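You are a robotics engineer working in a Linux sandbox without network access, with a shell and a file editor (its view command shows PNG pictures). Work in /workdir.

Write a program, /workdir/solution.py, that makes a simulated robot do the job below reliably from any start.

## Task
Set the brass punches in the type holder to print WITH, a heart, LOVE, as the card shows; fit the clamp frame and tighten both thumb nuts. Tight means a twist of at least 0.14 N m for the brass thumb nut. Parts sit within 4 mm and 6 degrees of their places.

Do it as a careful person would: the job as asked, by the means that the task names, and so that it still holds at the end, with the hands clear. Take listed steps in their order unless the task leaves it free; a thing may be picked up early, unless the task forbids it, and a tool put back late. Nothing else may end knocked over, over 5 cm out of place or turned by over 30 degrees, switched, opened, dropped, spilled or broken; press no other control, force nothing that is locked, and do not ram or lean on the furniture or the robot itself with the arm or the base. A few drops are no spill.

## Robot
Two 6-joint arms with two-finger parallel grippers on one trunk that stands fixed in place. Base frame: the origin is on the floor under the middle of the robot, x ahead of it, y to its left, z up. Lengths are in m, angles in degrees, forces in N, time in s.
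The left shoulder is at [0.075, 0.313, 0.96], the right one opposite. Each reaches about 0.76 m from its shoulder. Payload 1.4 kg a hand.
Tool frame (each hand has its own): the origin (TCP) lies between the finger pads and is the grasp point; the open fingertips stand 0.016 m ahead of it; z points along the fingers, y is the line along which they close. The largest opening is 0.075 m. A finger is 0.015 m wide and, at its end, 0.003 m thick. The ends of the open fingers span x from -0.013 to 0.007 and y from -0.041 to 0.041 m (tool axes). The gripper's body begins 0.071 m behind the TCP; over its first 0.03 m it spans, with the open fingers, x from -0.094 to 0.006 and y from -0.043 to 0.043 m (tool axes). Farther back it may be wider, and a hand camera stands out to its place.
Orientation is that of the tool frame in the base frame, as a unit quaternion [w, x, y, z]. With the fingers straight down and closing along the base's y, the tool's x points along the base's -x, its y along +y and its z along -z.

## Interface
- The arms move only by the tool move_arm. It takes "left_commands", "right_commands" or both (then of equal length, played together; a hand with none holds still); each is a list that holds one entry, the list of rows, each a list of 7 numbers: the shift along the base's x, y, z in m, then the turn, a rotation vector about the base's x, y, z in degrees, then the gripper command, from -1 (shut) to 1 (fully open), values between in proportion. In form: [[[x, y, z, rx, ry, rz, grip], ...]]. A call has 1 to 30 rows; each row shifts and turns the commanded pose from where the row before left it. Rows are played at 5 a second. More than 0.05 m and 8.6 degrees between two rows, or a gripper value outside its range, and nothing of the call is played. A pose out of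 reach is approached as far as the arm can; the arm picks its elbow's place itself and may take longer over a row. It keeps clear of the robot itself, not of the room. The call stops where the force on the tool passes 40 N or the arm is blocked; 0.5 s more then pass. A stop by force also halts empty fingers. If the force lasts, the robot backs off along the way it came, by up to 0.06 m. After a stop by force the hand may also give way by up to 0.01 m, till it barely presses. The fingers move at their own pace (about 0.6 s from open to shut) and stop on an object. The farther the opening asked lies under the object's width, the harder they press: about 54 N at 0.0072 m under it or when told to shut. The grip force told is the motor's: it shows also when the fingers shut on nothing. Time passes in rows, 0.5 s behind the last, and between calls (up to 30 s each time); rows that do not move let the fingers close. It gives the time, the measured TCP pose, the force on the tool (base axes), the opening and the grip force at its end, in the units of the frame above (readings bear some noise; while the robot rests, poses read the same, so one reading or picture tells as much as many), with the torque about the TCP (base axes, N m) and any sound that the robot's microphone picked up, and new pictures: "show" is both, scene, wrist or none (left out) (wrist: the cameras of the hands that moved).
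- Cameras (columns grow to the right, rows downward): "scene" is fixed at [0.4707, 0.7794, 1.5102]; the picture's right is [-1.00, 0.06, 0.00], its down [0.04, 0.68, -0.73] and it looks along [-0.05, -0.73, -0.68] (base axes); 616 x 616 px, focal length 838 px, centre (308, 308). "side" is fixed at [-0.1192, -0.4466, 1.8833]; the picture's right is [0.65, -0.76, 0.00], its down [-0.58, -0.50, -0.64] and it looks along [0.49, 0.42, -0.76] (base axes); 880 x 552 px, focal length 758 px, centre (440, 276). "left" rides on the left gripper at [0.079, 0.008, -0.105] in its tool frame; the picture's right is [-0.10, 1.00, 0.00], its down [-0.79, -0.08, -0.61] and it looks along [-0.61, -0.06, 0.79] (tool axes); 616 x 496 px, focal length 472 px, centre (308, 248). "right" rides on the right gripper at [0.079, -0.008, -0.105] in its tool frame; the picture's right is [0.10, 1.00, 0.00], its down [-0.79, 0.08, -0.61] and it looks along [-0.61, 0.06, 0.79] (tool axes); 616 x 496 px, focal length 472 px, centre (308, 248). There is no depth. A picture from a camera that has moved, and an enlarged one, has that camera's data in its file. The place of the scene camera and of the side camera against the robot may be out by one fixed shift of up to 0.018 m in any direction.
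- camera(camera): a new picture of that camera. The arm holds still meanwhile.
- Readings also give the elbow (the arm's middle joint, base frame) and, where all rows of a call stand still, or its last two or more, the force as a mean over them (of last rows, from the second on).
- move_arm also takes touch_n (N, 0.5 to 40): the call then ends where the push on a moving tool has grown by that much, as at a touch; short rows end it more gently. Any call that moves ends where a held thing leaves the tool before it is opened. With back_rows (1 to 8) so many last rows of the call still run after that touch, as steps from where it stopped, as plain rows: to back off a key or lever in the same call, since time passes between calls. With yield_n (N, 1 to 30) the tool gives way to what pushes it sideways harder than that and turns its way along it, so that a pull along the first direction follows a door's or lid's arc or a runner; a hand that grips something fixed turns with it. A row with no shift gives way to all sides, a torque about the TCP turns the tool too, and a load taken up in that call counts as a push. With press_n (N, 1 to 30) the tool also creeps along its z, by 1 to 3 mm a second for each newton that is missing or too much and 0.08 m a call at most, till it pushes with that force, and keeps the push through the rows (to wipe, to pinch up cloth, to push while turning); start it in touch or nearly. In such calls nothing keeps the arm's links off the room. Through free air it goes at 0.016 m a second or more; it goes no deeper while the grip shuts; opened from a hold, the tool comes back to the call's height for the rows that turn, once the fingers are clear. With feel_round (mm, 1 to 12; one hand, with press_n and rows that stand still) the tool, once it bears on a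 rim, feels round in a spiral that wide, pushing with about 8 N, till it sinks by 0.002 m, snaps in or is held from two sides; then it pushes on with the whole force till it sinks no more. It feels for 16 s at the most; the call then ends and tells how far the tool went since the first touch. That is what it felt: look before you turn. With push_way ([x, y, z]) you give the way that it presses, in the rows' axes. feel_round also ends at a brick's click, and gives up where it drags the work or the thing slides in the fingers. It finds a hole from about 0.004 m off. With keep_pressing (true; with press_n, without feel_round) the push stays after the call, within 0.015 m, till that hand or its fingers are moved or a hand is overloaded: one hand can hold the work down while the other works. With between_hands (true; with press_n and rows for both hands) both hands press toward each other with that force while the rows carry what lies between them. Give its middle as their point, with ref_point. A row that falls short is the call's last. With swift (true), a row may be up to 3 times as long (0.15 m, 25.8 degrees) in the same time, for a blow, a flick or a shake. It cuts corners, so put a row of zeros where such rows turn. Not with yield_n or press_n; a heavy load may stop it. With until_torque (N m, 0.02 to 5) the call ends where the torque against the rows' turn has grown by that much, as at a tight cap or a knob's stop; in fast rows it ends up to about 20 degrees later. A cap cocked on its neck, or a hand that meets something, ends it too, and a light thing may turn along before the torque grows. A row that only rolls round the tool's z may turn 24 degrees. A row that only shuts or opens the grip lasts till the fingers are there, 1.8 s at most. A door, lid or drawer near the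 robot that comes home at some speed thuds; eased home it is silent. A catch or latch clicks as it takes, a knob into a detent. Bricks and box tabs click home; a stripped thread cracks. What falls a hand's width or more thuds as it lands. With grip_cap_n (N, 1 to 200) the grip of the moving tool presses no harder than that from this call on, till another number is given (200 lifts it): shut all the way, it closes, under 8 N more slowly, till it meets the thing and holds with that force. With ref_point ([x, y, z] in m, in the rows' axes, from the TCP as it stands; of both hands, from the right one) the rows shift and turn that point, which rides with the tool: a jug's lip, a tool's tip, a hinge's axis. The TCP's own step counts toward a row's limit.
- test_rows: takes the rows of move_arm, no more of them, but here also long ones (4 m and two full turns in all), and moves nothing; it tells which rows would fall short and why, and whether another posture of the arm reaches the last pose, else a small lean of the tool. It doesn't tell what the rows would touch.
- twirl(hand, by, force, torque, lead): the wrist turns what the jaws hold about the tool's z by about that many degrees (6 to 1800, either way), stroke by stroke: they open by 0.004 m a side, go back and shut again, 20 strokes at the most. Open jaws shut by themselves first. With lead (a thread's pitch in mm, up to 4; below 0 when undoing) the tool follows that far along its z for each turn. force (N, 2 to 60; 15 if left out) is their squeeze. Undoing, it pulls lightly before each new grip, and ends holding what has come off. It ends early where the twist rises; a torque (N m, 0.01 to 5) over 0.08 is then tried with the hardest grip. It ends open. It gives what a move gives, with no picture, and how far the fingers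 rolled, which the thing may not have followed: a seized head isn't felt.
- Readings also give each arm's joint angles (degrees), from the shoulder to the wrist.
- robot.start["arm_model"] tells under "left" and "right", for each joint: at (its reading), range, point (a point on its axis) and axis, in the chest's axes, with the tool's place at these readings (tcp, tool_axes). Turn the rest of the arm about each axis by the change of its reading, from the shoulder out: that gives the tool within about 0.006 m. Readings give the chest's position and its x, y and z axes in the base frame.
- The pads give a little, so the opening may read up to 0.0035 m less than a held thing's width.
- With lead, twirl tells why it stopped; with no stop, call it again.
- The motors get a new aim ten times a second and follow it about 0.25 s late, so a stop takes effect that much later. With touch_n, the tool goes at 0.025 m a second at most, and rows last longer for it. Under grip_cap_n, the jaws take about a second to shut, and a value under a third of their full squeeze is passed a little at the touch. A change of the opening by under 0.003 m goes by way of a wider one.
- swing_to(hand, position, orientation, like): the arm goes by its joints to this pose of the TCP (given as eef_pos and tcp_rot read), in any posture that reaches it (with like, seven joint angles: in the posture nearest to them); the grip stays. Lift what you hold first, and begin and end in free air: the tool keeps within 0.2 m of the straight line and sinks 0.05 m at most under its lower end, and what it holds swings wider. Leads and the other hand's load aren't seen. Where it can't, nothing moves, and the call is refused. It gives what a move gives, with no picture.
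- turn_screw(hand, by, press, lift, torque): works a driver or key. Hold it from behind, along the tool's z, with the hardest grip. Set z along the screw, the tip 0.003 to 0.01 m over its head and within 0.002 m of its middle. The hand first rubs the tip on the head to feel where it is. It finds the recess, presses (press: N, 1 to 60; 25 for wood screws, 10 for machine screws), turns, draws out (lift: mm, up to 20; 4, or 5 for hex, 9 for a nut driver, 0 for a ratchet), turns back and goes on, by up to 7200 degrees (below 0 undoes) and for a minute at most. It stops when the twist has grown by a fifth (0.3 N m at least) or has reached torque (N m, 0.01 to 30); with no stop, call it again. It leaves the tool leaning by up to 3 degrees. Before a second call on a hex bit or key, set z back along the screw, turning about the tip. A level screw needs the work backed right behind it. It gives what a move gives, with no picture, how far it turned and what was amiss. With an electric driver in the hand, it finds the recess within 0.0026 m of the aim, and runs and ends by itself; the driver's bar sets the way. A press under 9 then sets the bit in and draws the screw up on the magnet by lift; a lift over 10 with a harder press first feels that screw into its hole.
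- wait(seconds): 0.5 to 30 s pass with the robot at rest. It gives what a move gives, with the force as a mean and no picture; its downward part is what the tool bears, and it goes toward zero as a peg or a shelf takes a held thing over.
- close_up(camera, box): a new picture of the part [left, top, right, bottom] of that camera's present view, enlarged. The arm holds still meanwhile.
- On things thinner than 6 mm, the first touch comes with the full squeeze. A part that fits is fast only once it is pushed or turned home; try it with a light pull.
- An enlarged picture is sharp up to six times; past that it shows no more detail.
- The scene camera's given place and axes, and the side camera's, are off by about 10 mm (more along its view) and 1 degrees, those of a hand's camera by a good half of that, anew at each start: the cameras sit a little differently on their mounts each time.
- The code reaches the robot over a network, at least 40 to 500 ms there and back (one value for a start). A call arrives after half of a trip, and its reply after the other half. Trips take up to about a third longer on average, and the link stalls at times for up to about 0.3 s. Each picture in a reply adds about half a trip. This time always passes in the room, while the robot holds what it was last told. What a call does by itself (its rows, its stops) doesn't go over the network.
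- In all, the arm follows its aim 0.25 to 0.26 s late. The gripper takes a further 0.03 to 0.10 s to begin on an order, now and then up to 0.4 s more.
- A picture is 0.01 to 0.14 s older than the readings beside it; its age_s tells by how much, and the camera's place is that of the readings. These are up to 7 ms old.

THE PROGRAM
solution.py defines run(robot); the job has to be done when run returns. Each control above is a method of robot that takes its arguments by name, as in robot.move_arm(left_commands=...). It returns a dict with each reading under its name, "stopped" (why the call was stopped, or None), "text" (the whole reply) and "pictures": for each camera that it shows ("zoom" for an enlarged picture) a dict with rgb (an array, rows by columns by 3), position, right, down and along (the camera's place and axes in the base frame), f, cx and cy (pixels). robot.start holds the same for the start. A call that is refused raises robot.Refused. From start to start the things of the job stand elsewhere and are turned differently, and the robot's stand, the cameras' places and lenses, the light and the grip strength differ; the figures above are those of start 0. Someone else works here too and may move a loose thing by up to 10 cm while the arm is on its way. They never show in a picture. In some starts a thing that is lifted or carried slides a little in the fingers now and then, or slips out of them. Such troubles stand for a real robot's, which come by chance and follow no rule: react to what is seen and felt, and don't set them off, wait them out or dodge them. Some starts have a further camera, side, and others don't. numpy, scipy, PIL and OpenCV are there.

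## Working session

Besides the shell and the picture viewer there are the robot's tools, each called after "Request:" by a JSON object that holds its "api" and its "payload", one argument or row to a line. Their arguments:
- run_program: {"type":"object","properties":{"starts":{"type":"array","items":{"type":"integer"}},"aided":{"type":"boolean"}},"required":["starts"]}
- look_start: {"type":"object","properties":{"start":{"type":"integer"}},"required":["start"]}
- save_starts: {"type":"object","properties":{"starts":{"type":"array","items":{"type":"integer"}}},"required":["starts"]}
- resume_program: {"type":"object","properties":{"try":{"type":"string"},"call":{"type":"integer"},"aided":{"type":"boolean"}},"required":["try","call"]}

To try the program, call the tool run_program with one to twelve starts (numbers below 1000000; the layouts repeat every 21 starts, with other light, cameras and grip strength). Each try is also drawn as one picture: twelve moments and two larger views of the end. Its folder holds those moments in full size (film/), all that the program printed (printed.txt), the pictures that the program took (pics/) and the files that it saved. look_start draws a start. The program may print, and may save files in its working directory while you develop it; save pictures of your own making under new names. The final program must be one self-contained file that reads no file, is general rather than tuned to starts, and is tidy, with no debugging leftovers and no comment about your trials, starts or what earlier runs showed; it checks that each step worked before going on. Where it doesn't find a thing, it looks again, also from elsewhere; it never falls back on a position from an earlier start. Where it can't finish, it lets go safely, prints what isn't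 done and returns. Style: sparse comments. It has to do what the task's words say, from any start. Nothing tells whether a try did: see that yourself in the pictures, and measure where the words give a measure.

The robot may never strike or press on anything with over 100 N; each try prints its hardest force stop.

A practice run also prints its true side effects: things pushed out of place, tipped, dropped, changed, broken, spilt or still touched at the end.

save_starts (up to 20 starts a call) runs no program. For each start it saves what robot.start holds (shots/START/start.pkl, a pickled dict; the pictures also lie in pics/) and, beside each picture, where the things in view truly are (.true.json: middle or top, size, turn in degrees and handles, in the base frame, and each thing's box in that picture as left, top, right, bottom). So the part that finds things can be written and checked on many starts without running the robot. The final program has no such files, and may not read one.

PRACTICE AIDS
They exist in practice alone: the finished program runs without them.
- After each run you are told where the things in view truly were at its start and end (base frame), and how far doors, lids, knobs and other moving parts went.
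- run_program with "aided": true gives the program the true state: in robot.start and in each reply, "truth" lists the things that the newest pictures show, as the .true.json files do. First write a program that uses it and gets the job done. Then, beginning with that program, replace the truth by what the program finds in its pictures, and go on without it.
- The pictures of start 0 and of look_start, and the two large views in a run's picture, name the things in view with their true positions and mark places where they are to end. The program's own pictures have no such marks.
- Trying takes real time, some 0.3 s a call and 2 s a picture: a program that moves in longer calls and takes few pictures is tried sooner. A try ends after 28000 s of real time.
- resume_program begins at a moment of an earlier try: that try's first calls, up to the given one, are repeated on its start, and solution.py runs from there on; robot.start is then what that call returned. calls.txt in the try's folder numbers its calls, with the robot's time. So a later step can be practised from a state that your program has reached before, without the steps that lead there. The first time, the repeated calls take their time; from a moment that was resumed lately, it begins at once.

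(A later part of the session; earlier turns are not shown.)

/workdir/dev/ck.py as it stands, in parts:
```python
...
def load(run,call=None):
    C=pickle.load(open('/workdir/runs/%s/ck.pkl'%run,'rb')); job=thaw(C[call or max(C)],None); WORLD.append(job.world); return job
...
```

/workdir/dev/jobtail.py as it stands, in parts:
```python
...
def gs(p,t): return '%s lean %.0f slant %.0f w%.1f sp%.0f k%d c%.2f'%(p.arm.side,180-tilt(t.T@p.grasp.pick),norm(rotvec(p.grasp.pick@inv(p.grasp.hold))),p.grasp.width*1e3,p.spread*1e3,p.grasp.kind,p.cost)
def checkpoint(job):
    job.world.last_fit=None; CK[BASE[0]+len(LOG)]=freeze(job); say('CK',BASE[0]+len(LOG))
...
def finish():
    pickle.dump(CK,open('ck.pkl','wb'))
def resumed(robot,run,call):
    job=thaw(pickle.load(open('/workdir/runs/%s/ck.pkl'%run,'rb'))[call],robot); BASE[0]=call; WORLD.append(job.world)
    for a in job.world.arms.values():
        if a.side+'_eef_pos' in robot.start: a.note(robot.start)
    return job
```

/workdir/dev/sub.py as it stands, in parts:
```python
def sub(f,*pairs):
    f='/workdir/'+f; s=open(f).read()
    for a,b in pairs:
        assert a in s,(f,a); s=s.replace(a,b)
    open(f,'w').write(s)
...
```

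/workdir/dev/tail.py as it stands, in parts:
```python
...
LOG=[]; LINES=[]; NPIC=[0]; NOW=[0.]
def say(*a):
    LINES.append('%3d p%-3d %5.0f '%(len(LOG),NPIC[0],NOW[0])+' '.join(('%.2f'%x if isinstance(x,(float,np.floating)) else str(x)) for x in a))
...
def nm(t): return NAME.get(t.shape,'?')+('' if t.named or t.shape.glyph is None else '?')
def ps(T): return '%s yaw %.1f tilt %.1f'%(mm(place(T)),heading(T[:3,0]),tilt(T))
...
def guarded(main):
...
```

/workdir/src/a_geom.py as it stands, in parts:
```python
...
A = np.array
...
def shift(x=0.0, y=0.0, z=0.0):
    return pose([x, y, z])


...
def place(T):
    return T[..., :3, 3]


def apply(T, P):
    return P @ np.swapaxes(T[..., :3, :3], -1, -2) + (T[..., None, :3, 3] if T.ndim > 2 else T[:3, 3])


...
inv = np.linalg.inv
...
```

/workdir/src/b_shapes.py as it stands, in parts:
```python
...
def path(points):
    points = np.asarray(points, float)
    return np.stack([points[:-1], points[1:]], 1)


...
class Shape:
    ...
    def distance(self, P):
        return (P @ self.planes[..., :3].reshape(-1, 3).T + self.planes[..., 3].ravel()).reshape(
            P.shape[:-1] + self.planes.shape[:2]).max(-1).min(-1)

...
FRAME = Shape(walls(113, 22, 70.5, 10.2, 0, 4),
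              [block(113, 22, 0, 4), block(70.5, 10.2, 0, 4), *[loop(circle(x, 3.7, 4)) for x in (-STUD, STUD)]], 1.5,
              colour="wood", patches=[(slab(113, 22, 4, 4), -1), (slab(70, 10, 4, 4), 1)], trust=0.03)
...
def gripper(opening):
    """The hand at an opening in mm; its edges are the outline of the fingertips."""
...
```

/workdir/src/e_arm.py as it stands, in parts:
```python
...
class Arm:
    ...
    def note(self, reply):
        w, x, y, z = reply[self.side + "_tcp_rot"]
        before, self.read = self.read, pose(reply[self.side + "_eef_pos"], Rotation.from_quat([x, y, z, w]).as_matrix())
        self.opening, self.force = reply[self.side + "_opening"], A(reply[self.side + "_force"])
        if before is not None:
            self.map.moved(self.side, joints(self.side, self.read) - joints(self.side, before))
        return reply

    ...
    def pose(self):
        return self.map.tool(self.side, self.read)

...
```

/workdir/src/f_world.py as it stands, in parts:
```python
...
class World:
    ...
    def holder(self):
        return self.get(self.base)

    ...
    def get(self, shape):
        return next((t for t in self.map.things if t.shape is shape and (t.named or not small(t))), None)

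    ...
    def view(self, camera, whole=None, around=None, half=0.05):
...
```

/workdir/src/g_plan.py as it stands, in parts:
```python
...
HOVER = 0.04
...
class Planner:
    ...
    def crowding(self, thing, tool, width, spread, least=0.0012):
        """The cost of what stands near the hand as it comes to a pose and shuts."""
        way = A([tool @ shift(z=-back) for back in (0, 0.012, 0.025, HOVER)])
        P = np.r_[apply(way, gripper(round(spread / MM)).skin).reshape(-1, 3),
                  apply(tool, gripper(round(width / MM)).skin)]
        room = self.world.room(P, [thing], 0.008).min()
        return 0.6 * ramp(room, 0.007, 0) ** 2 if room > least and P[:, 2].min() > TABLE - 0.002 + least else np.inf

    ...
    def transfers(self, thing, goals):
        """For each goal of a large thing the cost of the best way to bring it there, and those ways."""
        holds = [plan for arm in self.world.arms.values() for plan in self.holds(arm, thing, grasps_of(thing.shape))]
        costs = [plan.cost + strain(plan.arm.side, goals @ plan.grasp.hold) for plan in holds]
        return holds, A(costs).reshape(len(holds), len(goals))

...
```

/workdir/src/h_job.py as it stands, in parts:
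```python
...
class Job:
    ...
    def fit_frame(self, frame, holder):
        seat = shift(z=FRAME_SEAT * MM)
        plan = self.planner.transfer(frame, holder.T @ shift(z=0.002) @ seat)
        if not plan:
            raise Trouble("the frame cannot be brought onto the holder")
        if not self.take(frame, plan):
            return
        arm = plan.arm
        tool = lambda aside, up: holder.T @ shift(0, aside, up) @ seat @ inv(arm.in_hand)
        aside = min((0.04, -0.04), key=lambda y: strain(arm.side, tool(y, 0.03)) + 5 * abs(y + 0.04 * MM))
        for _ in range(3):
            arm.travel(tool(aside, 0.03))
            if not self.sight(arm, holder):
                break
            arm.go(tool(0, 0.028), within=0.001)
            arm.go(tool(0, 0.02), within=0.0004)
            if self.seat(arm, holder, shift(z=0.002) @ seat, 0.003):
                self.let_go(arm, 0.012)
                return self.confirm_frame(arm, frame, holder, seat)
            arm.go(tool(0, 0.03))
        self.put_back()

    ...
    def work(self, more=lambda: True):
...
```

```bash
cd /workdir; cat src/f_world.py
```

```text
# ---------------------------------------------------------------- finding and keeping track of things

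LARGE = {BOARD: (0, range(-45, 136, 4), 0.65, 0.8), FRAME: (0.012, range(-130, -49, 3), 0.62, 0.58),
         HOLDER: (0, range(-130, -49, 3), 0.52, 0.55), CARD: (0, range(-120, -59, 4), 0.55, 0.45),
         CLAMPED: (0, range(-130, -49, 3), 0.52, 0.4)}
CELL, CORNER, CELLS = 0.005, A([0.2, -0.7]), (281, 131)


def gap_between(shape, T0, T1):
    return norm(apply(T0, shape.corners) - apply(T1, shape.corners), axis=1).max()


def small(thing):
    return thing.shape.radius < 0.03


class World:
    def __init__(self, robot):
        self.robot, self.map = robot, Map()
        self.arms = {side: Arm(self, side) for side in SHOULDER}
        self.white, self.dull, self.rest, self.surveys, self.fitted = {}, [], None, 0, {}
        self.base = HOLDER
        self.to_edge = self.to_clutter = np.ones(CELLS, np.float32)

    @property
    def holder(self):
        return self.get(self.base)

    @property
    def things(self):
        """What lies loose, the frame's rest, and the parts that ride on the holder."""
        holder = self.holder
        for part, seat in self.fitted.items() if holder else ():
            part.T = holder.T @ seat
        return self.map.things + [self.rest] * bool(self.rest) + list(self.fitted) * bool(holder)

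    def get(self, shape):
        return next((t for t in self.map.things if t.shape is shape and (t.named or not small(t))), None)

    def aim(self, lens):
        """Gives a lens the best present estimate of its pose."""
        lens.things, arm = self.things, self.arms.get(lens.name)
        if not arm:
            lens.camera = nudged(lens.given, self.map.of("scene"))
            return lens
        tool = self.map.tool(arm.side, lens.given @ inv(arm.given_mount))
        lens.camera = tool @ pose(R=rot(np.degrees(self.map.of(arm.side)[CAMERA_TURN]))) @ arm.mount
        lens.hand = Thing(gripper(round(lens.opening / MM, 1)), tool)
        if arm.held:
            arm.held.T = tool @ arm.in_hand
            lens.things = self.things + [arm.held]
        return lens

    def view(self, camera, whole=None, around=None, half=0.05):
        if whole is None:
            picture = self.robot.camera(camera=camera)["pictures"][camera]
        else:
            reach_px = whole.size / whole.size[0] * np.clip(half * whole.scale(around), 52, 300)
            middle = np.clip(whole.project(around), reach_px, whole.size - reach_px)
            box = [int(c) for c in (*(middle - reach_px), *(middle + reach_px))]
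            picture = self.robot.close_up(camera=camera, box=box)["pictures"]["zoom"]
        view = View(picture, self.white.setdefault(camera, table_white(np.asarray(picture["rgb"]))))
        view.name, view.given = camera, view.camera
        if camera in self.arms:
            view.opening = self.arms[camera].opening
            view.mask -= view.outline([self.aim(view).hand], int(0.008 * view.f))
        return self.aim(view)

    def calibrate(self, arm):
        """Finds where the fingertips are for the hand's camera; the brightest of several pictures shows them best."""
        inward, brightest, fits = -np.sign(SHOULDER[arm.side][1]), 0, []
        for azimuth, lean in ((25, 0), (5, 5), (15, -10), (35, 15), (-10, 0), (20, 25)):
            arm.travel(self.lookout(arm, inward * azimuth, 0.33, lean))
            picture = self.robot.camera(camera=arm.side)["pictures"][arm.side]
            brightest = np.maximum(brightest, np.asarray(picture["rgb"]))
            self.white[arm.side] = table_white(brightest)
            view = View(dict(picture, rgb=brightest), self.white[arm.side])
            view.camera = arm.given_mount
            fits.append(find_fingers(view, round(arm.opening / MM, 1)))
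            if len(fits) > 1 and fits[-1].support > 0.93:
                break
        arm.mount = inv(best_of(fits).T) @ arm.given_mount

    def lookout(self, arm, azimuth, radius, lean, height=0.97):
        return tool_at(SHOULDER[arm.side] * [1, 1, 0] + rot(azimuth * Z) @ [radius, 0, height], azimuth, lean)

    def record(self, view, thing, fit):
        thing.named |= fit.letter > 0.85
        if thing.shape is NUT:
            fit.T = fit.T @ turn(Z, heading((inv(fit.T) @ thing.T)[:3, 0]))
        self.map.observe(view, thing, fit)
        board, holder = self.get(BOARD), self.holder
        floors = [TABLE]
        if small(thing) and holder and holder.distance(place(thing.T) * [1, 1, 0] + (TABLE + 0.004) * Z) < 0:
            floors = [TABLE + POCKET_FLOOR * MM] * (thing.shape is not NUT)
        elif small(thing) and (not board or board.distance(thing.middle * [1, 1, 0] + TABLE * Z) < 0.01):
            floors = []
        if not small(thing):
            self.map.settle(thing, thing.floor, np.inf)
        elif floors:
            self.map.settle(thing, floors[0])
        for twin in [t for t in self.map.things if small(t) and small(thing) and t is not thing]:
            if thing.distance(twin.middle) < 0 and twin.distance(thing.middle) < 0:
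                self.map.remove(twin)
        if thing.shape is FRAME and thing.floor == TABLE + 0.012:
            self.rest = Thing(REST, thing.T @ shift(z=-0.012))
        self.aim(view)

    def track(self, view, thing, least=0.0):
        """Fits a known thing again near its place; tells whether it is there."""
        if thing not in self.map.things:
            return False
        radius = np.clip(2.5 * self.map.doubt(view, thing) + 0.005, 0.008, 0.06)
        spin = 2 if not small(thing) else 8
        poses = [about(thing.middle, turn(Z, k * spin)) @ thing.T for k in (0, 1, -1, 2, -2)]
        freedom = np.repeat([0.05, 0.2], 3) if small(thing) else self.map.freedom(view, thing.T)
        fit = refit(view, thing.shape, poses, radius, thing, freedom)
        if small(thing):
            fit = polished(view, fit, thing)
            facing = thing.shape.faces(apply(inv(fit.T), view.eye)) and fit.letter
            good = believable(fit) and (not facing or fit.letter > 0.85)
        else:
            good = fit.support > max(least, LARGE[thing.shape][2] - 0.05) and fit.share > 0.2
        if good:
            self.record(view, thing, fit)
        return good

    def measure(self, view, thing, nudges=()):
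        """The pose of a held or fitted part as the view shows it, or None."""
        fits = []
        for T in by_letter(view, thing.shape, thing.T, thing) + [thing.T, *nudges]:
            fits.append(Fit(view, thing.shape, T, but=thing, freedom=np.repeat([0.004, 0.15], 3)))
            if fits[-1].support > 0.75 and (fits[-1].letter > 0.9 or not thing.shape.glyph):
                break
        fit = best_of(fits)
        self.last_fit = fit
        surprise = 0.12 * (gap_between(thing.shape, fit.T, thing.T) > 0.004)
        return fit.T if fit.support > surprise + (0.4 if fit.letter > 0.85 else 0.55) else None

    def seek_missing(self, view):
        for shape in [BOARD, FRAME] * (self.base is HOLDER) + [self.base, CARD]:
            if not self.get(shape):
                self.seek_large(view, shape)

    def seek_large(self, view, shape):
        height, yaws, support, tint = LARGE[shape]
        mask = view.mask
        view.mask = mask * (1 - view.outline([t for t in self.things if t.shape in (FRAME, BOARD) and shape is HOLDER]))
        turned = lambda p: [flat(*p[:2], yaw, TABLE + height) for yaw in yaws]
        areas = [(A([0.55, 0]), 0.42)]
        if shape is CARD:
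            middles = grid(np.arange(0.45, 0.76, 0.08), np.arange(-0.56, 0.6, 0.08), [TABLE + 0.05])
            found = [search(view, [(shape, T) for T in turned(p)[::2]], p, 0.045, 0.004)[0]
                     for p in middles[view.inside(middles, 30) & (view.scale(middles) > 1100)]]
            areas = [(place(T), 0.025) for _, _, T in sorted(found, key=lambda f: -f[0])[:2]]
        fits = [refit(view, shape, turned(p), radius, None, self.map.freedom(view, turned(p)[0])) for p, radius in areas]
        view.mask = mask
        fits = [fit for fit in fits if fit.support > support and fit.tint > tint and fit.share > 0.6]
        if fits:
            self.record(view, self.get(shape) or Thing(shape, best_of(fits).T, TABLE + height), best_of(fits))

    def study(self, view, wanted):
        """Accounts for the punches and nuts in a close view; gives those that are seen."""
        visible = [t for t in self.map.things if small(t) and wanted(t.middle) and view.share(t) > 0.6]
        seen = [t for t in sorted(visible, key=lambda t: norm(t.middle - view.eye)) if self.track(view, t)]
        missing, tried = [t for t in visible if t not in seen], []
        while True:
            view.things = [t for t in view.things if t not in missing]
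            spots = [p for p in view.brass_spots(self.brassy(view.things)) if wanted(p) and
                     view.inside(p, 0.016 * view.scale(p)) and all(norm(p - q) > 0.006 for q in tried)]
            if not spots:
                break
            tried.append(spots[0])
            mask = view.mask
            view.mask = mask * (1 - view.outline(self.brassy(view.things)))
            fit = recognise(view, spots[0])
            view.mask = mask
            if not believable(fit) or abs(fit.middle[2] - TABLE - 0.02) > 0.06:
                self.dull.append(spots[0])
                continue
            thing = (fit.letter > 0.85 and self.get(fit.shape)) or self.kin(view, fit, seen)
            missing = [t for t in missing if t is not thing]
            if thing.shape is not fit.shape:
                self.map.remove(thing)
                thing.shape, thing.named = fit.shape, False
            self.record(view, thing, fit)
            seen.append(thing)
        for thing in missing:
            if view.share(thing) > 0.85 and self.gone(view, thing):
                self.map.remove(thing)
        self.aim(view)
        return seen

    def kin(self, view, fit, seen):
        """The known thing that a fit most likely stands for, or else a new one."""
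        alike = [t for t in self.map.things if t not in seen and small(t) and (t.shape is NUT) == (fit.shape is NUT)
                 and not (t.named and fit.letter > 0.85)
                 and norm(t.middle - fit.middle) < 0.015 + 2 * self.map.doubt(view, t)]
        return min(alike, key=lambda t: norm(t.middle - fit.middle), default=Thing(fit.shape, fit.T))

    def gone(self, view, thing):
        return thing in self.map.things and self.map.doubt(view, thing) < 0.008 and self.colour_on(view, thing) < 0.25

    @staticmethod
    def brassy(things):
        return [t for t in things if small(t) or t.shape is CARD]

    @staticmethod
    def colour_on(view, thing):
        area = view.outline([thing]) * view.mask
        return (getattr(view, thing.shape.colour) * area).sum() / (area.sum() + 1)

    def scan(self, camera, focus=None, radius=0.06):
        """Brings the map up to date with what a camera shows, round a focus or everywhere."""
        view = self.view(camera)
        wanted = lambda p: focus is None or norm((p - focus)[:2]) < radius
        large = [t for t in map(self.get, LARGE) if t and view.share(t) > 0.25
                 and (focus is None or t.distance(focus) < radius)]
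        view.seen = [t for t in large if self.track(view, t, 0.76)]
        if focus is None:
            self.seek_missing(view)
        if focus is not None:
            close = [t for t in self.map.things if small(t) and wanted(t.middle) and view.share(t) > 0.6]
            view.seen += [t for t in close if view.scale(t.middle) > 2200 and self.track(view, t)]
        zoomed = []
        while len(zoomed) < 12:
            doubtful = [t.middle for t in self.map.things if small(t) and t not in view.seen and view.share(t) > 0.7
                        and (focus is not None or self.colour_on(view, t) < 0.25 or self.map.doubt(view, t) > 0.006)]
            strange = [p for p in view.brass_spots(self.brassy(view.things)) if view.inside(p, 0.014 * view.scale(p))
                       and sum(norm(p - q) < 0.02 for q in self.dull) < 2 + self.surveys]
            places = [p for p in doubtful + strange if wanted(p) and view.scale(p) > 500 + 400 * (camera != "scene")
                      and all(norm(view.project(p) - q) > 0.025 * view.scale(p) for q in zoomed)]
            if not places:
                break
            zoomed.append(view.project(places[0]))
            view.seen += self.study(self.view(camera, view, places[0], 0.06), wanted)
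            self.aim(view)
        for thing in (t for t in large if t not in view.seen):
            if self.track(view, thing):
                view.seen.append(thing)
            elif view.share(thing) > 0.7 and thing.shape in (self.base, FRAME):
                self.seek_large(view, thing.shape)
        return view

    def survey(self, done=lambda: False):
        """Looks the table over with every camera, each time from slightly other places."""
        rng, views = np.random.default_rng(self.surveys), []
        for arm in self.arms.values():
            arm.travel(arm.home)
        views.append(self.scan("scene"))
        for side, inward in (("left", -1), ("right", 1)):
            for azimuth, radius, lean in ((40, 0.36, 22), (12, 0.36, 25), (-12, 0.34, 25), (-5, 0.26, 0), (40, 0.27, 0)):
                if done():
                    return views
                jitter = rng.uniform(-1, 1, 3) * [14, 0.03, 6] * (self.surveys > 0)
                self.arms[side].travel(self.lookout(self.arms[side], *A([inward * azimuth, radius, lean]) + jitter))
                views.append(self.scan(side))
        self.surveys += 1
        return views

    def chart_table(self, views):
        """Maps the bare table: its edges, and the things on it that are no part of the job."""
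        cells = np.dstack([*np.meshgrid(*(CORNER[k] + CELL * np.arange(CELLS[1 - k]) for k in (0, 1))),
                           np.full(CELLS, TABLE)])
        votes, weights = np.zeros((2, *CELLS), np.float32)
        for view in map(self.aim, views):
            clear = view.mask * (1 - view.outline(self.things, int(0.006 * view.f / (view.eye[2] - TABLE))))
            weight = sample(clear, view.project(cells), cv2.BORDER_CONSTANT) * (view.scale(cells) / 1000) ** 2
            votes += weight * sample(view.plain, view.project(cells))
            weights += weight
        bare = cv2.morphologyEx(np.uint8(votes > 0.45 * weights), cv2.MORPH_OPEN, np.ones((3, 3)))
        for thing in self.things:
            bare |= thing.distance(cells * [1, 1, 0] + thing.middle[2] * Z) < (0.014 if small(thing) else 0.024)
        _, labels, stats, _ = cv2.connectedComponentsWithStats(bare)
        table = np.zeros(CELLS, np.uint8)
        cv2.fillConvexPoly(table, cv2.convexHull(cv2.findNonZero(np.uint8(labels == 1 + stats[1:, 4].argmax()))), 1)
        self.to_edge = CELL * cv2.distanceTransform(np.pad(table, 1), cv2.DIST_L2, 5)[1:-1, 1:-1]
        clutter = cv2.morphologyEx(np.uint8((bare == 0) & (weights > 0) & (self.to_edge > 0.015)), cv2.MORPH_OPEN,
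                                   np.ones((2, 2)))
        self.to_clutter = CELL * (cv2.distanceTransform(1 - clutter, cv2.DIST_L2, 5) - 1)

    @staticmethod
    def lookup(chart, P):
        i, j = np.moveaxis(((P[..., :2] - CORNER) / CELL).round().astype(int), -1, 0)
        return chart[np.clip(j, 0, CELLS[0] - 1), np.clip(i, 0, CELLS[1] - 1)]

    def room(self, P, but=(), limit=0.03):
        """The distance from each point to the nearest thing, up to a limit."""
        room, low, high = np.full(P.shape[:-1], limit), P.reshape(-1, 3).min(0), P.reshape(-1, 3).max(0)
        for thing in self.things:
            middle, radius = thing.middle, thing.shape.radius + limit
            if thing not in but and norm(middle - np.clip(middle, low, high)) < radius:
                near = np.square(P - middle).sum(-1) < radius ** 2
                room[near] = np.minimum(room[near], thing.distance(P[near]) - 0.012 * (thing.shape is CARD))
        return room

    def room_for_hand(self, poses, opening, held=None, in_hand=None):
        skin = gripper(round(opening / MM)).skin
        if held:
            skin = np.r_[skin, apply(in_hand, held.shape.dots[0][::4])]
        P = apply(A(poses), skin)
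        return np.minimum(self.room(P), P[..., 2] - TABLE).min(-1)
```

```bash
cd /workdir; cat dev/tail.py dev/jobtail.py dev/y2.py dev/ck.py dev/sub.py mk.sh; cat src/d_map.py
```

```text
# ================================================================ development only
import pickle, time, traceback
np.set_printoptions(linewidth=200,suppress=True,precision=4)
NAME={v:k for k,v in PUNCHES.items()}; NAME.update({NUT:'nut',HOLDER:'holder',FRAME:'frame',BOARD:'board',CARD:'card',REST:'rest',CLAMPED:'clamped'})
LOG=[]; LINES=[]; NPIC=[0]; NOW=[0.]
def say(*a):
    LINES.append('%3d p%-3d %5.0f '%(len(LOG),NPIC[0],NOW[0])+' '.join(('%.2f'%x if isinstance(x,(float,np.floating)) else str(x)) for x in a))
def mm(v): return np.round(np.asarray(v)*1e3,1)
def nm(t): return NAME.get(t.shape,'?')+('' if t.named or t.shape.glyph is None else '?')
def ps(T): return '%s yaw %.1f tilt %.1f'%(mm(place(T)),heading(T[:3,0]),tilt(T))
class Spy:
    def __init__(s,r): s.r=r; s.start=r.start; s.Refused=r.Refused
    def __getattr__(s,n):
        def call(**k):
            try: r=getattr(s.r,n)(**k)
            except s.Refused as e: LOG.append((n,k,{'refused':str(e)})); say('REFUSED',n,str(e)[:200]); raise
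            LOG.append((n,k,{a:({c:{x:y for x,y in p.items() if x!='rgb'} for c,p in b.items()} if a=='pictures' else b) for a,b in r.items()}))
            NPIC[0]+=len(r.get('pictures') or {}); NOW[0]=r.get('t',NOW[0])
            ex=[l for l in r['text'].split('\n') if l.strip() and not l.startswith(('t:','left_','right_','chest','zoom','The picture')) and 'joints allow' not in l and n not in('close_up','camera')]
            if ex or r.get('stopped'): say('   ##',n,r.get('stopped'),[e[:260] for e in ex])
            return r
        return call
def wrap(cls,name,before=None,after=None):
    f=getattr(cls,name)
    def g(*a,**k):
        if before: before(*a,**k)
        r=f(*a,**k)
        if after: after(r,*a,**k)
        return r
    setattr(cls,name,g)
WORLD=[]
wrap(World,'__init__',after=lambda r,s,*a: WORLD.append(s))
wrap(World,'record',before=lambda s,v,t,f: setattr(s,'_was',(t.T.copy(),t in s.map.things)),after=lambda r,s,v,t,f: (f.shape.radius>.03 or not s._was[1] or norm(place(t.T)-place(s._was[0]))>.001) and say('  saw' if s._was[1] else '  NEW',v.name[0],nm(t),ps(t.T),'d',mm(place(t.T)-place(s._was[0])),'sup',f.support,'tint',f.tint,'let',float(f.letter),'sh',f.share))
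wrap(World,'track',after=lambda r,s,v,t,least=0: r or least or say('  miss',v.name[0],nm(t)))
wrap(World,'calibrate',after=lambda r,s,a: say('mount',a.side,mm(place(a.mount)-place(a.given_mount)),rotvec(a.mount@inv(a.given_mount)).round(2)))
def dump():
    w=WORLD[-1]
    for t in w.map.things: say('MAP',nm(t),ps(t.T))
    for h in SHOULDER:
        e=w.map.of(h); say(h,'dq',np.degrees(e[:6]).round(1),'sag',(e[6:12]*1e3).round(1),'shift',mm(e[18:21]),'cam',np.degrees(e[21:24]).round(2),'foot',mm(e[24:27]),np.degrees(e[27:29]).round(1),'link',mm(e[30:]))
def guarded(main):
    def run(robot):
        t0=time.process_time()
        try: main(Spy(robot))
        except Exception: print(traceback.format_exc()[-900:]); say(traceback.format_exc())
        finally:
            if WORLD: dump()
            if getattr(robot,'replay',False) is not True:
                open('trace.txt','w').write('\n'.join(LINES)+'\n'); pickle.dump((LOG,{k:v for k,v in robot.start.items()}),open('log.pkl','wb')); pickle.dump(SNAP,open('snap.pkl','wb'))
            print('calls',len(LOG),'pics',NPIC[0],'t',NOW[0],'cpu %.0f'%(time.process_time()-t0))
    return run
SNAP={}
def snap(v,extra=()):
    w=WORLD[-1]; w.aim(v)
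    SNAP[v.index]=dict(camera=v.camera,name=v.name,white=w.white[v.name],hand=v.hand and (v.hand.T,v.opening),things=[(NAME.get(t.shape),t.T.copy()) for t in v.things],extra=[(NAME.get(t.shape),t.T.copy()) for t in extra])
def _viewed(v,s,*a,**k): v.index=NPIC[0]; snap(v)
wrap(World,'view',after=_viewed)
wrap(World,'scan',after=lambda v,s,*a,**k: snap(v))
wrap(World,'measure',after=lambda r,s,v,*a,**k: snap(v,[s.last_fit]))
import io
JOB=[]; CK={}
SHAPES={id(k):v for k,v in NAME.items()}
def freeze(job):
    class P(pickle.Pickler):
        def persistent_id(s,o):
            if isinstance(o,Shape): return SHAPES.get(id(o),'x')
            if isinstance(o,Spy): return 'robot'
            if isinstance(o,type) and o.__name__ in CLASSES: return 'cls'+o.__name__
    b=io.BytesIO(); P(b).dump(job); return b.getvalue()
CLASSES={c.__name__:c for c in (Job,World,Map,Arm,Planner,Thing,Fit,Plan)}
def thaw(data,robot):
    class U(pickle.Unpickler):
        def persistent_load(s,k): return robot if k=='robot' else CLASSES[k[3:]] if k.startswith('cls') else {v:q for q,v in NAME.items()}.get(k)
    return U(io.BytesIO(data)).load()
def gs(p,t): return '%s lean %.0f slant %.0f w%.1f sp%.0f k%d c%.2f'%(p.arm.side,180-tilt(t.T@p.grasp.pick),norm(rotvec(p.grasp.pick@inv(p.grasp.hold))),p.grasp.width*1e3,p.spread*1e3,p.grasp.kind,p.cost)
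def checkpoint(job):
    job.world.last_fit=None; CK[BASE[0]+len(LOG)]=freeze(job); say('CK',BASE[0]+len(LOG))
BASE=[0]
wrap(Job,'step',before=checkpoint)
wrap(Job,'take',before=lambda s,t,p: say('TAKE',nm(t),ps(t.T),gs(p,t),'' if p.release is None else '-> '+ps(p.release)),after=lambda r,s,t,p: say('  took' if r else '  NOT TAKEN','op',p.arm.opening*1e3))
wrap(Job,'check_hold',before=lambda s,a,v: setattr(s,'_ih',a.in_hand),after=lambda r,s,a,v: say('  hold',r,'d',mm(place(a.in_hand)-place(s._ih)),rotvec(a.in_hand@inv(s._ih)).round(1),'sup',s.world.last_fit.support,'let',float(s.world.last_fit.letter),'sh',s.world.last_fit.share))
wrap(Job,'set_punch',before=lambda s,p,h: say('SET',nm(p)),after=lambda r,s,p,h: say('  set',nm(p),ps(s.world.fitted[p]) if p in s.world.fitted else 'FAILED '+ps(inv(h.T)@p.T)))
wrap(Job,'recover',before=lambda s: say('SLIPPED'))
wrap(Job,'put_back',before=lambda s: say('PUT BACK'))
wrap(Job,'confirm_frame',after=lambda r,s,a,f,h,seat: say('  frame',s.world.base is CLAMPED,ps(inv(h.T)@s.world.last_fit.T),s.world.last_fit.support))
wrap(Planner,'choose_bench',after=lambda r,s: say('BENCH',ps(s.bench.T),r))
def _rel(a):
    h=a.world.holder
    return '' if not (a.held and h and h.distance(place(a.pose))<.04) else 'in holder %s %s'%(mm(place(inv(h.T)@a.pose@a.in_hand)),rotvec(inv(h.T)@a.pose@a.in_hand).round(1))
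wrap(Arm,'go',before=lambda a,T,*x,**k: setattr(a,'_n',len(LOG)),after=lambda r,a,T,*x,**k: say('    go',r,'n',len(LOG)-a._n,'err',mm(place(a.pose)-place(T)),'%.1f'%norm(rotvec(a.pose@inv(T))),'F',a.force.round(),_rel(a)))
wrap(Arm,'push',after=lambda r,a,*d,**k: say('    push',mm(d).tolist(),'F',a.force.round(),_rel(a)))
def finish():
    pickle.dump(CK,open('ck.pkl','wb'))
def resumed(robot,run,call):
    job=thaw(pickle.load(open('/workdir/runs/%s/ck.pkl'%run,'rb'))[call],robot); BASE[0]=call; WORLD.append(job.world)
    for a in job.world.arms.values():
        if a.side+'_eef_pos' in robot.start: a.note(robot.start)
    return job
def main(robot):
    job=Job(robot)
    try:
        job.begin(); job.work(lambda: len(LOG)<1100)
        checkpoint(job)
    finally: finish()
run=guarded(main)
"g,job=load(run,call=None)"
import sys; sys.path[:0]=['/workdir/dev']
import dv,pickle,numpy as np,cv2
g={}; exec(compile(dv.build('/workdir/dev/tail.py','/workdir/dev/jobtail.py'),'sol','exec'),g); globals().update(g)
def load(run,call=None):
    C=pickle.load(open('/workdir/runs/%s/ck.pkl'%run,'rb')); job=thaw(C[call or max(C)],None); WORLD.append(job.world); return job
def chart(job,extra=(),S=4):
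    w=job.world; im=np.dstack([np.where(w.to_edge>0,200,60)]*3).astype(np.uint8); im[w.to_clutter<=0]=(0,0,200); im=cv2.resize(im,None,fx=S,fy=S,interpolation=cv2.INTER_NEAREST)
    px=lambda P: np.int32(((P[...,:2]-CORNER)/CELL+.5)*S)
    im=np.ascontiguousarray(im.transpose(1,0,2)[::-1,::-1]); H,W=im.shape[:2]
    for t,col in [(t,(0,110,0)) for t in w.things]+[(t,(255,0,0)) for t in extra]:
        p=px(apply(t.T,t.shape.corners)); p=np.c_[W-1-p[:,1],H-1-p[:,0]].astype(np.int32); cv2.polylines(im,[cv2.convexHull(p)],True,col,1); cv2.putText(im,nm(t)[:3],tuple(map(int,p.mean(0)+[-6,4])),0,.35,(0,0,0))
    return im
def sub(f,*pairs):
    f='/workdir/'+f; s=open(f).read()
    for a,b in pairs:
        assert a in s,(f,a); s=s.replace(a,b)
    open(f,'w').write(s)
def cut(f,a,b,new):
    f='/workdir/'+f; s=open(f).read(); i=s.index(a); j=s.index(b,i) if b else len(s); open(f,'w').write(s[:i]+new+s[j:])
#!/bin/bash
# mk.sh [dev files...] : build solution.py
cat src/*.py "$@" > solution.py && python -c "import ast;ast.parse(open('solution.py').read())" && wc -l solution.py
# ---------------------------------------------------------------- where the hands and the things truly are

def gravity(points, axes, tool):
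    """Rough torque of the arm's own weight on each joint; its sign also decides on which side a gear's play lies."""
    middles = np.r_[(points[:4] + points[1:5]) / 2, [points[4], points[4] + 0.09 * tool[:3, 2]]]
    weights = A([0, 12, 10, 4, 4, 6.0])
    torque = A([np.cross(weights[j:] @ (middles[j:] - points[j]), -Z) @ axes[j] for j in range(6)])
    return torque + 0.2 * np.tanh(torque / 0.03)


OFFSET, SAG, PLAY, TIP_SHIFT, CAMERA_TURN, FOOT, STRETCH = np.split(np.arange(32), [6, 12, 18, 21, 24, 30])
BACKLASH, JITTER = A([0.125, 0.04, 0.01, 0.015, 0.04, 0.02]), np.radians([0.1, 0.07, 0.07, 0.1, 0.12, 0.12])


class Map:
    """A Kalman filter over the errors of the arms and of the scene camera, and over the poses of the things."""
    FIRST, ERRORS = {"left": 0, "right": 32, "scene": 64}, 70

    def __init__(self):
        mean, spread = np.zeros((2, 32))
        mean[SAG], mean[STRETCH], mean[FOOT] = A([0, 0.8, 0, 6, 6, 0]) * MM, 2 * MM, [0, 0, 0, 0, -0.008, 0]
        spread[OFFSET], spread[SAG] = np.radians([1, 0.6, 0.6, 2.5, 2.5, 2.5]), A([0, 0.5, 0.8, 2.5, 2.5, 0]) * MM
        spread[PLAY], spread[TIP_SHIFT], spread[CAMERA_TURN], spread[STRETCH] = JITTER, 0.8 * MM, 0.005, 2 * MM
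        spread[FOOT] = [0.009, 0.009, 0.005, 0.012, 0.012, 0]
        self.P = np.diag(np.r_[spread, spread, np.repeat([0.015, 0.017], 3)] ** 2)
        self.errors, self.things = np.r_[mean, mean, np.zeros(6)], []
        self.slack = {side: np.zeros(6) for side in SHOULDER}

    def of(self, camera):
        return self.errors[self.FIRST[camera]:][:32]

    def slot(self, thing):
        return self.ERRORS + 6 * self.things.index(thing) + np.arange(6)

    def tool(self, side, read, slack=None):
        """The true pose of a hand for its reading."""
        e, q = self.of(side), joints(side, read)
        points, axes, nominal = chain(side, q)
        q += np.degrees(e[OFFSET] + e[SAG] * gravity(points, axes, nominal) + e[PLAY])
        bent = pose(e[STRETCH] @ unit(points[2:4] - points[1:3])) @ chain(
            side, q + (self.slack[side] if slack is None else slack))[2]
        return about(SHOULDER[side], nudged(np.eye(4), e[FOOT])) @ bent @ inv(nominal) @ read @ shift(*e[TIP_SHIFT])

    def reading_for(self, side, T, now):
        """The reading at which a hand will truly be at a pose, once the gears have taken up their backlash."""
        read, slack = T, self.slack[side]
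        for k in range(4):
            if k == 3:
                slack = np.clip(slack - 8 * (joints(side, read) - joints(side, now)), -BACKLASH, BACKLASH)
            read = read @ inv(self.tool(side, read, slack)) @ T
        return read

    def moved(self, side, turns):
        self.slack[side] = np.clip(self.slack[side] - turns, -BACKLASH, BACKLASH)
        keep, k = np.exp(-0.05 - abs(turns).max() / 12), self.FIRST[side] + PLAY
        self.errors[k] *= keep
        self.P[k] *= keep
        self.P[:, k] *= keep
        self.P[k, k] += (1 - keep ** 2) * JITTER ** 2

    def gradient(self, view, thing, known=True):
        """How the errors would show in the thing's pose, as the view gives it."""
        H, p, first = np.zeros((6, len(self.P))), place(thing.T), self.FIRST[view.name]
        screws = lambda points, axes: np.c_[np.cross(axes, p - points), axes].T
        slides = np.eye(6, 3)
        if view.name == "scene":
            H[:, first:first + 6] = np.c_[slides, screws(view.eye, np.eye(3))]
        else:
            points, axes, tool = chain(view.name, joints(view.name, view.hand.T))
            S = screws(points, axes)
            H[:, first:first + 32] = np.c_[
                S, S * gravity(points, axes, tool), S, slides @ tool[:3, :3], screws(place(tool), tool[:3, :3].T),
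                slides, screws(points[0], np.eye(3)), slides @ unit(points[2:4] - points[1:3]).T]
        if known:
            H[:, self.slot(thing)] = -np.eye(6)
        return H

    def freedom(self, view, T):
        """How far a thing that lies level may seem off its pose in a view."""
        H = self.gradient(view, Thing(None, T), known=False)
        return np.sqrt(np.diag(H @ self.P @ H.T)) + [0.05, 0.05, 0.0007, 0.005, 0.005, 0.2]

    def doubt(self, view, thing):
        H = self.gradient(view, thing)[:3]
        return np.sqrt(np.trace(H @ self.P @ H.T))

    def update(self, H, miss, noise, gate=np.inf):
        S = H @ self.P @ H.T + noise
        if miss @ np.linalg.solve(S, miss) > gate:
            return False
        K = np.linalg.solve(S, H @ self.P).T
        step, keep = K @ miss, np.eye(len(self.P)) - K @ H
        self.P = keep @ self.P @ keep.T + K @ noise @ K.T
        self.errors += step[:self.ERRORS]
        for thing, twist in zip(self.things, step[self.ERRORS:].reshape(-1, 6)):
            thing.T = nudged(thing.T, twist)
        return True

    def remove(self, thing):
        if thing in self.things:
            self.P = np.delete(np.delete(self.P, self.slot(thing), 0), self.slot(thing), 1)
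            self.things.remove(thing)

    def put(self, thing, T, spread=0.003):
        self.remove(thing)
        thing.T = T
        self.things.append(thing)
        self.P = np.pad(self.P, (0, 6))
        self.loosen(thing, np.repeat([spread, 20 * spread], 3))

    def loosen(self, thing, spread):
        self.P[self.slot(thing), self.slot(thing)] += np.square(spread)

    def observe(self, view, thing, fit):
        if not (thing in self.things and self.update(self.gradient(view, thing), between(fit.T, thing.T),
                                                     fit.covariance, 25)):
            self.put(thing, fit.T, 0.05)
            self.update(self.gradient(view, thing), np.zeros(6), fit.covariance)

    def settle(self, thing, floor, gate=14):
        """Uses that the thing lies on one of its faces at that height, if so it seems."""
        faces = thing.shape.hull
        face = faces[(faces[:, :3] @ thing.T[2, :3]).argmin()]
        down = thing.T[:3, :3] @ face[:3]
        H = np.zeros((3, len(self.P)))
        H[:, self.slot(thing)[2:5]] = np.eye(3)
        miss = np.r_[floor - face[3] - thing.T[2, 3], np.cross(down, -Z)[:2]]
        return self.update(H, miss, np.diag([3e-4, 4e-3, 4e-3]) ** 2, gate)
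```

```bash
cd /workdir; cat src/b_shapes.py | cut -c1-170
```

```text
# ---------------------------------------------------------------- shapes (given in mm)

def path(points):
    points = np.asarray(points, float)
    return np.stack([points[:-1], points[1:]], 1)


def loop(points):
    return path(np.r_[points, points[:1]])


def rim(a, b, z):
    return loop([(-a, -b, z), (a, -b, z), (a, b, z), (-a, b, z)])


def slab(a, b, low, high):
    return grid([-a, a], [-b, b], [low, high])


def uprights(a, b, low, high):
    return slab(a, b, low, high).reshape(4, 2, 3)


def block(a, b, low, high):
    return np.r_[rim(a, b, low), rim(a, b, high), uprights(a, b, low, high)]


def circle(x, radius, z, count=16):
    angles = np.arange(count) * 2 * np.pi / count
    return np.c_[x + radius * np.cos(angles), radius * np.sin(angles), np.full(count, z)]


def drum(x, radius, low, high):
    return np.r_[circle(x, radius, low, 10), circle(x, radius, high, 10)]


def dotted(lines, step):
    """Points along the lines, each with the piece of line that it stands for."""
    counts = np.maximum(1, (norm(lines[:, 1] - lines[:, 0], axis=1) / step).round().astype(int))
    pieces = np.repeat((lines[:, 1] - lines[:, 0]) / counts[:, None], counts, 0)
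    along = np.concatenate([np.arange(n) + 0.5 for n in counts])
    return (np.repeat(lines[:, 0], counts, 0) + along[:, None] * pieces) * MM, pieces * MM


class Shape:
    """Convex solids and their looks: edges, drums (x, radius, low, high), and patches that have or lack a colour."""

    def __init__(self, solids, lines=(), step=1.0, drums=(), colour=None, patches=None, glyph=None, rough=0.05,
                 trust=0.3):
        self.solids = [np.asarray(s, float) * MM for s in solids]
        self.corners = np.concatenate(self.solids)
        self.middle = (self.corners.min(0) + self.corners.max(0)) / 2
        self.radius = norm(self.corners - self.middle, axis=1).max()
        self.grain, self.trust = min(self.radius / 3, 0.012), trust
        faces = [np.unique(ConvexHull(s).equations.round(6), axis=0) for s in self.solids]
        self.hull = ConvexHull(self.corners).equations
        self.planes = A([np.resize(f, (max(map(len, faces)), 4)) for f in faces])
        self.drums, self.colour, self.glyph, self.rough = drums, colour, glyph, rough * MM
        self.patches = [(np.asarray(p) * MM, sign) for p, sign in patches or [(s, 1) for s in solids]]
        if len(lines):
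            self.dots = dotted(np.concatenate(lines), step)
        if glyph:
            self.glyph_dots = dotted(np.concatenate([loop(np.c_[g, np.full(len(g), 24)]) for g in glyph]), step)

    def distance(self, P):
        return (P @ self.planes[..., :3].reshape(-1, 3).T + self.planes[..., 3].ravel()).reshape(
            P.shape[:-1] + self.planes.shape[:2]).max(-1).min(-1)

    def hides(self, P, eye, margin=-1e-4):
        at_point = self.planes[..., :3] @ P.T + self.planes[..., 3:] - margin
        slope = (self.planes[..., :3] @ eye + self.planes[..., 3] - margin)[..., None] - at_point
        cross = -at_point / np.where(abs(slope) < 1e-9, 1e-9, slope)
        enter, leave = np.where(slope < 0, cross, 0).max(1), np.where(slope < 0, 1, cross).min(1)
        return (enter < leave).any(0)

    def faces(self, eye):
        return self.glyph is not None and unit(eye - 0.024 * Z)[2] > 0.3

    def coat(self, eye, pixels, size):
        image = np.zeros(size, np.float32)
        for points, sign in self.patches + ([(self.solids[1][1::2], 0)] if self.faces(eye) else []):
            hull = cv2.convexHull((np.clip(pixels(points), -2e3, 2e3) * 8).astype(np.int32))
            cv2.fillConvexPoly(image, hull, sign, shift=3)
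        return image

    def edges(self, eye, letter=True):
        """Edge points in sight of the eye, their pieces, and whether the pale side is known to be on their left."""
        parts = [self.dots]
        for x, radius, low, high in self.drums:
            angles = np.radians(heading(eye - x * MM * X) + np.linspace(-90, 90, 9))
            foot = np.c_[x + radius * np.cos(angles), radius * np.sin(angles), np.full(9, low)]
            parts.append(dotted(path(np.r_[foot[:1] + (high - low) * Z, foot, foot[-1:] + (high - low) * Z]), 1.0))
        plain = sum(len(p) for p, _ in parts)
        if letter and self.faces(eye):
            parts.append(self.glyph_dots)
        P, pieces = map(np.concatenate, zip(*parts))
        seen = ~self.hides(P, eye)
        return P[seen], pieces[seen], (np.arange(len(P)) >= plain)[seen]


def outline_of(text, mirrored=False):
    points = A(text.split(), float).reshape(-1, 2) / 10
    return np.r_[points, (points * [-1, 1])[points[:, 0] > 0][::-1]] if mirrored else points


def punch(width, outer, *holes):
    a = width / 2
    glyph = [g if (cv2.contourArea(np.float32(g), True) > 0) == (g is outer) else g[::-1] for g in (outer, *holes)]
    shoulder = path([(-a, 9, 6), (-a, 13, 6), (a, 13, 6), (a, 9, 6), (-a, 9, 6)])
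    return Shape([slab(a, 13, 0, 6), slab(a, 9, 0, 22)],
                 [rim(a, 13, 0), uprights(a, 13, 0, 6), shoulder, shoulder * [1, -1, 1], uprights(a, 9, 6, 22),
                  rim(a, 9, 22)], colour="brass", glyph=glyph)


PUNCHES = {
    "W": punch(21.5, outline_of("0 44 11 44 40 -31 66 57 59 57 59 71 104 71 104 57 90 57 52 -71 29 -71 0 6", True)),
    "I": punch(9, outline_of("32 71 32 57 12 57 12 -57 32 -57 32 -71", True)),
    "T": punch(14, outline_of("61 71 61 32 45 32 45 49 12 49 12 -57 30 -57 30 -71", True)),
    "H": punch(16.5, outline_of("39 11 39 57 28 57 28 71 74 71 74 57 63 57 63 -57 74 -57 74 -71 28 -71 28 -57 "
                                "39 -57 39 -11", True)),
    "heart": punch(15.8, outline_of("0 40 12 53 33 60 52 53 63 39 66 24 58 2 13 -41 0 -60", True)),
    "L": punch(12, outline_of("54 71 54 57 44 57 44 -57 54 -57 54 -71 -51 -71 -51 -32 -35 -32 -35 -49 19 -49 "
                              "19 57 8 57 8 71")),
    "O": punch(17.5, circle(0, 1, 0, 24)[:, :2] * [7.5, 7.2], circle(0, 1, 0, 24)[:, :2] * [4.9, 5.1]),
    "V": punch(15, outline_of("0 -34 31 57 26 57 26 71 71 71 71 57 57 57 12 -71", True)),
    "E": punch(13, outline_of("24 -11 -30 -11 -30 11 24 11 24 49 -40 49 -40 32 -56 32 -56 71 59 71 59 57 48 57 "
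                              "48 -57 59 -57 59 -71 -56 -71 -56 -32 -40 -32 -40 -49 24 -49")),
    "F": punch(11.3, outline_of("13 -11 -21 -11 -21 11 13 11 13 49 -32 49 -32 32 -48 32 -48 71 48 71 48 57 37 57 "
                                "37 -57 48 -57 48 -71 2 -71 2 -57 13 -57")),
    "A": punch(18, outline_of("10 71 72 -57 87 -57 87 -71 44 -71 44 -57 47 -57 36 -35", True),
               outline_of("0 43 26 -13", True)),
    "N": punch(19.5, outline_of("-90 71 -44 71 -44 57 -56 57 -56 -41 52 71 77 71 77 -57 90 -57 90 -71 44 -71 44 -57 "
                                "56 -57 56 41 -52 -71 -77 -71 -77 57 -90 57")),
}
ROW = ["W", "I", "T", "H", "heart", "L", "O", "V", "E"]
STUD, POCKET_END, POCKET_SIDE = 100.2, 68.5, 13.35
POCKET_FLOOR, HOLDER_TOP, FRAME_SEAT, NUT_SEAT, STUD_TOP = 9.8, 15.4, 15.8, 19.8, 29.5


def walls(a, b, inner_a, inner_b, low, high):
    return [grid(x, y, [low, high]) for s in (-1, 1)
            for x, y in (([-a, a], [s * inner_b, s * b]), ([s * inner_a, s * a], [-b, b]))]


def on_card(a, low, high, side=-1):
    return A([(x, side * 42.5 * (1 - t) + 8.2 * t, 109 * t) for x, t in ((-a, low), (a, low), (a, high), (-a, high))])


HOLDER = Shape([slab(113, 24, 0, POCKET_FLOOR), *walls(113, 24, POCKET_END, POCKET_SIDE, 0, HOLDER_TOP),
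                *[drum(x, 3, 0, STUD_TOP) for x in (-STUD, STUD)]],
               [block(113, 24, 0, HOLDER_TOP), block(POCKET_END, POCKET_SIDE, POCKET_FLOOR, HOLDER_TOP),
                *[loop(circle(x, 1.9, STUD_TOP, 10)) for x in (-STUD, STUD)]],
               1.5, [(x, 3, HOLDER_TOP, STUD_TOP - 1.4) for x in (-STUD, STUD)],
               "steel", [(slab(123, 36, 0, HOLDER_TOP), -1), (slab(113, 24, 0, HOLDER_TOP), 1)], trust=0.03)
FRAME = Shape(walls(113, 22, 70.5, 10.2, 0, 4),
              [block(113, 22, 0, 4), block(70.5, 10.2, 0, 4), *[loop(circle(x, 3.7, 4)) for x in (-STUD, STUD)]], 1.5,
              colour="wood", patches=[(slab(113, 22, 4, 4), -1), (slab(70, 10, 4, 4), 1)], trust=0.03)
CLAMPED = Shape([s / MM for s in HOLDER.solids] + walls(113, 22, 70.5, 10.2, FRAME_SEAT, NUT_SEAT),
                [block(113, 24, 0, HOLDER_TOP), rim(113, 22, NUT_SEAT), rim(70.5, 10.2, NUT_SEAT),
                 *[loop(circle(x, 1.9, STUD_TOP, 10)) for x in (-STUD, STUD)]],
                1.5, [(x, 3, NUT_SEAT, STUD_TOP - 1.4) for x in (-STUD, STUD)], "brass",
                [(slab(113, 22, NUT_SEAT, NUT_SEAT), -1), (slab(67, 9, NUT_SEAT, 24), 1)], rough=0.2, trust=0.03)
REST = Shape([slab(90, 24, 0, 3.5), *[slab(7, 24, 0, 12) + x * X for x in (-74, 74)]])
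NUT = Shape([drum(0, 10.9, 0, 11)], [loop(circle(0, 10.9, 11, 32)), loop(circle(0, 3.1, 11))], 1.0,
            [(0, 10.9, 0, 11)], "brass", rough=0.25, trust=0.15)
BOARD = Shape([slab(82, 90, 0, 11)], [block(82, 90, 0, 11)], 3.0,
              colour="wood", patches=[(slab(97, 105, 0, 11), -1), (slab(82, 90, 0, 11), 1)])
CARD = Shape([np.r_[on_card(75, 0, 1), on_card(75, 0, 1, 1)]],
             [loop(on_card(*band)) for band in ((75, 0, 1), (68, 0.125, 0.347), (68, 0.382, 0.526), (41, 0.19, 0.278))], 2.0,
             colour="plain", patches=[(on_card(75, 0, 1), 1), (on_card(68, 0.125, 0.347), 0),
                                      (on_card(68, 0.382, 0.526), -1), (on_card(41, 0.19, 0.278), -1)],
             rough=0.5, trust=0.01)
FINGER = [(16, -4.5, 2.9), (-12, -31, 7.9), (-49, -76, 25), (-64, -90, 25)]


@functools.lru_cache(None)
def gripper(opening):
    """The hand at an opening in mm; its edges are the outline of the fingertips."""
    half, solids, lines, skin = opening / 2, [], [], []
    for side in (A([1, 1, 1]), A([1, -1, 1])):
        cuts = A([grid([x, 6], [half, half + thick], [z]) for z, x, thick in FINGER]) * side
        solids += [np.r_[a, b] for a, b in zip(cuts, cuts[1:])]
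        lines += [path(A(p) * side) for p in ([(6, half + 7.7, -11), (6, half + 2.9, 15.3)],
                                              [(5.5, half, 16), (-4.5, half, 16), (-21, half, -2.3)])]
        for a, b, count, step in zip(cuts, cuts[1:], (8, 4, 2), (4.0, 10.0, 16.0)):
            skin += [dotted(loop(c[[0, 1, 3, 2]]), step)[0] for c in np.linspace(a, b, count)]
        skin.append(cuts[0] * MM)
    body, camera = grid([-94, 8], [-43, 43], [-61, -170]), grid([62, 96], [-24, 24], [-87, -125])
    skin += [MM * grid(*np.linspace(box[0], box[-1], 5).T) for box in (body, camera)]
    shape = Shape(solids + [np.maximum(body, -100)], lines, 0.7)
    shape.skin = np.concatenate(skin)
    return shape


def width_of(shape):
    return np.ptp(shape.corners[:, 0])
```

```bash
cd /workdir; cat > v/q1.py <<'E'
import sys; sys.path[:0]=['/workdir/dev']
from ck import *
for run in ('018_start0','018_start1'):
    job=load(run); w=job.world; p=job.planner; fr=w.get(FRAME); h=w.holder
    print(run,'frame',ps(fr.T),'holder',ps(h.T), 'rest',w.rest and ps(w.rest.T))
    goal=h.T@shift(z=.0178)
    holds,costs=p.transfers(fr,goal[None])
    print(len(holds),np.isfinite(costs).sum())
    for pl,c in sorted(zip(holds,costs[:,0]),key=lambda x:x[1])[:5]:
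        tool=goal@pl.grasp.hold
        way = A([tool @ shift(z=-back) for back in (0, 0.012, 0.025, HOVER)])
        P = np.r_[apply(way, gripper(54).skin).reshape(-1, 3),apply(tool, gripper(44).skin)]
        print(gs(pl,fr),c,p.crowding(fr,tool,.044,.054),[(nm(t),round(t.distance(P).min()*1e3,1)) for t in w.things if t.distance(P).min()<.005 and t is not fr])
    print(sorted(pickle.load(open('/workdir/runs/%s/ck.pkl'%run,'rb')))[-4:])
E
python v/q1.py
```

```text
018_start0 frame [566.2 -36.1 772. ] yaw -93.3 tilt 0.0 holder [ 475.3 -198.5  760. ] yaw -89.8 tilt 0.0 rest [566.4 -33.8 760. ] yaw -93.4 tilt 0.0
47 44
right lean 36 slant 0 w44.0 sp56 k138 c0.10 0.19454180943373287 inf [('holder', np.float64(0.4))]
right lean 12 slant 0 w44.0 sp56 k78 c0.22 0.23307173065247971 inf [('holder', np.float64(0.4))]
right lean 18 slant 0 w44.0 sp56 k75 c0.21 0.2342522735780614 inf [('holder', np.float64(0.4))]
right lean 24 slant 0 w44.0 sp56 k72 c0.21 0.25142529232713023 inf [('holder', np.float64(0.4))]
right lean 42 slant 0 w44.0 sp56 k141 c0.13 0.2638386838690502 inf [('holder', np.float64(0.4))]
[548, 551, 569, 598]
018_start1 frame [ 355.5 -130.1  772. ] yaw -92.7 tilt 0.0 holder [ 408.6 -262.4  760. ] yaw -102.1 tilt 0.0 rest [ 355.5 -130.1  760. ] yaw -92.7 tilt 0.0
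140 101
right lean 0 slant 0 w44.0 sp56 k120 c0.00 0.0030612392271774473 inf [('holder', np.float64(0.4))]
right lean 6 slant 0 w44.0 sp56 k117 c0.01 0.008378082652015504 inf [('holder', np.float64(0.4))]
right lean 6 slant 0 w44.0 sp56 k123 c0.01 0.008411062468179856 inf [('holder', np.float64(0.4))]
right lean 12 slant 0 w44.0 sp56 k114 c0.01 0.024361592742693863 inf [('holder', np.float64(0.4))]
right lean 12 slant 0 w44.0 sp56 k126 c0.01 0.024427552375019944 inf [('holder', np.float64(0.4))]
[498, 544, 564, 593]
```

```bash
cd /workdir; sed -n '590,600p' runs/018_start1/calls.txt | cut -c1-200; head -3 runs/018_start1/calls.txt | cut -c1-200; python - <<'E'
import sys; sys.path[:0]=['/workdir/dev']
from sub import *
sub('src/h_job.py',("holder.T @ shift(z=0.002) @ seat)\n        if not plan","holder.T @ shift(z=0.004) @ seat)\n        if not plan"))
E
cat > dev/y4.py <<'E'
def main(robot):
    job=resumed(robot,'018_start1',593)
    try:
        job.work(lambda: len(LOG)<200)
        checkpoint(job)
        arm=job.right
        if job.nuts:
            job.world.view('right')
            for k in range(4):
                r=arm.note(robot.twirl(hand='right',by=720,lead=1.0,torque=.22))
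                say('twirl',r['text'].split('\n')[-6:], [k for k in r if not k.startswith(('left','right'))])
                say('  at',ps(inv(job.world.holder.T)@arm.pose@arm.in_hand),arm.opening,arm.force)
                v=job.world.view('right'); job.world.view('right',v,place(arm.pose),.03)
                say([ (t['name'],t.get('middle'),t.get('top')) for t in LOG[-2][2].get('truth',[]) if 'nut' in t['name']])
    finally: finish()
run=guarded(main)
E
./mk.sh dev/tail.py dev/jobtail.py dev/y4.py
```

```text
590 917.4 s move_arm
591 918.4 s move_arm
592 920.1 s move_arm
593 920.2 s camera
1 3.2 s move_arm
2 5.0 s move_arm
3 5.1 s camera
1851 solution.py
```

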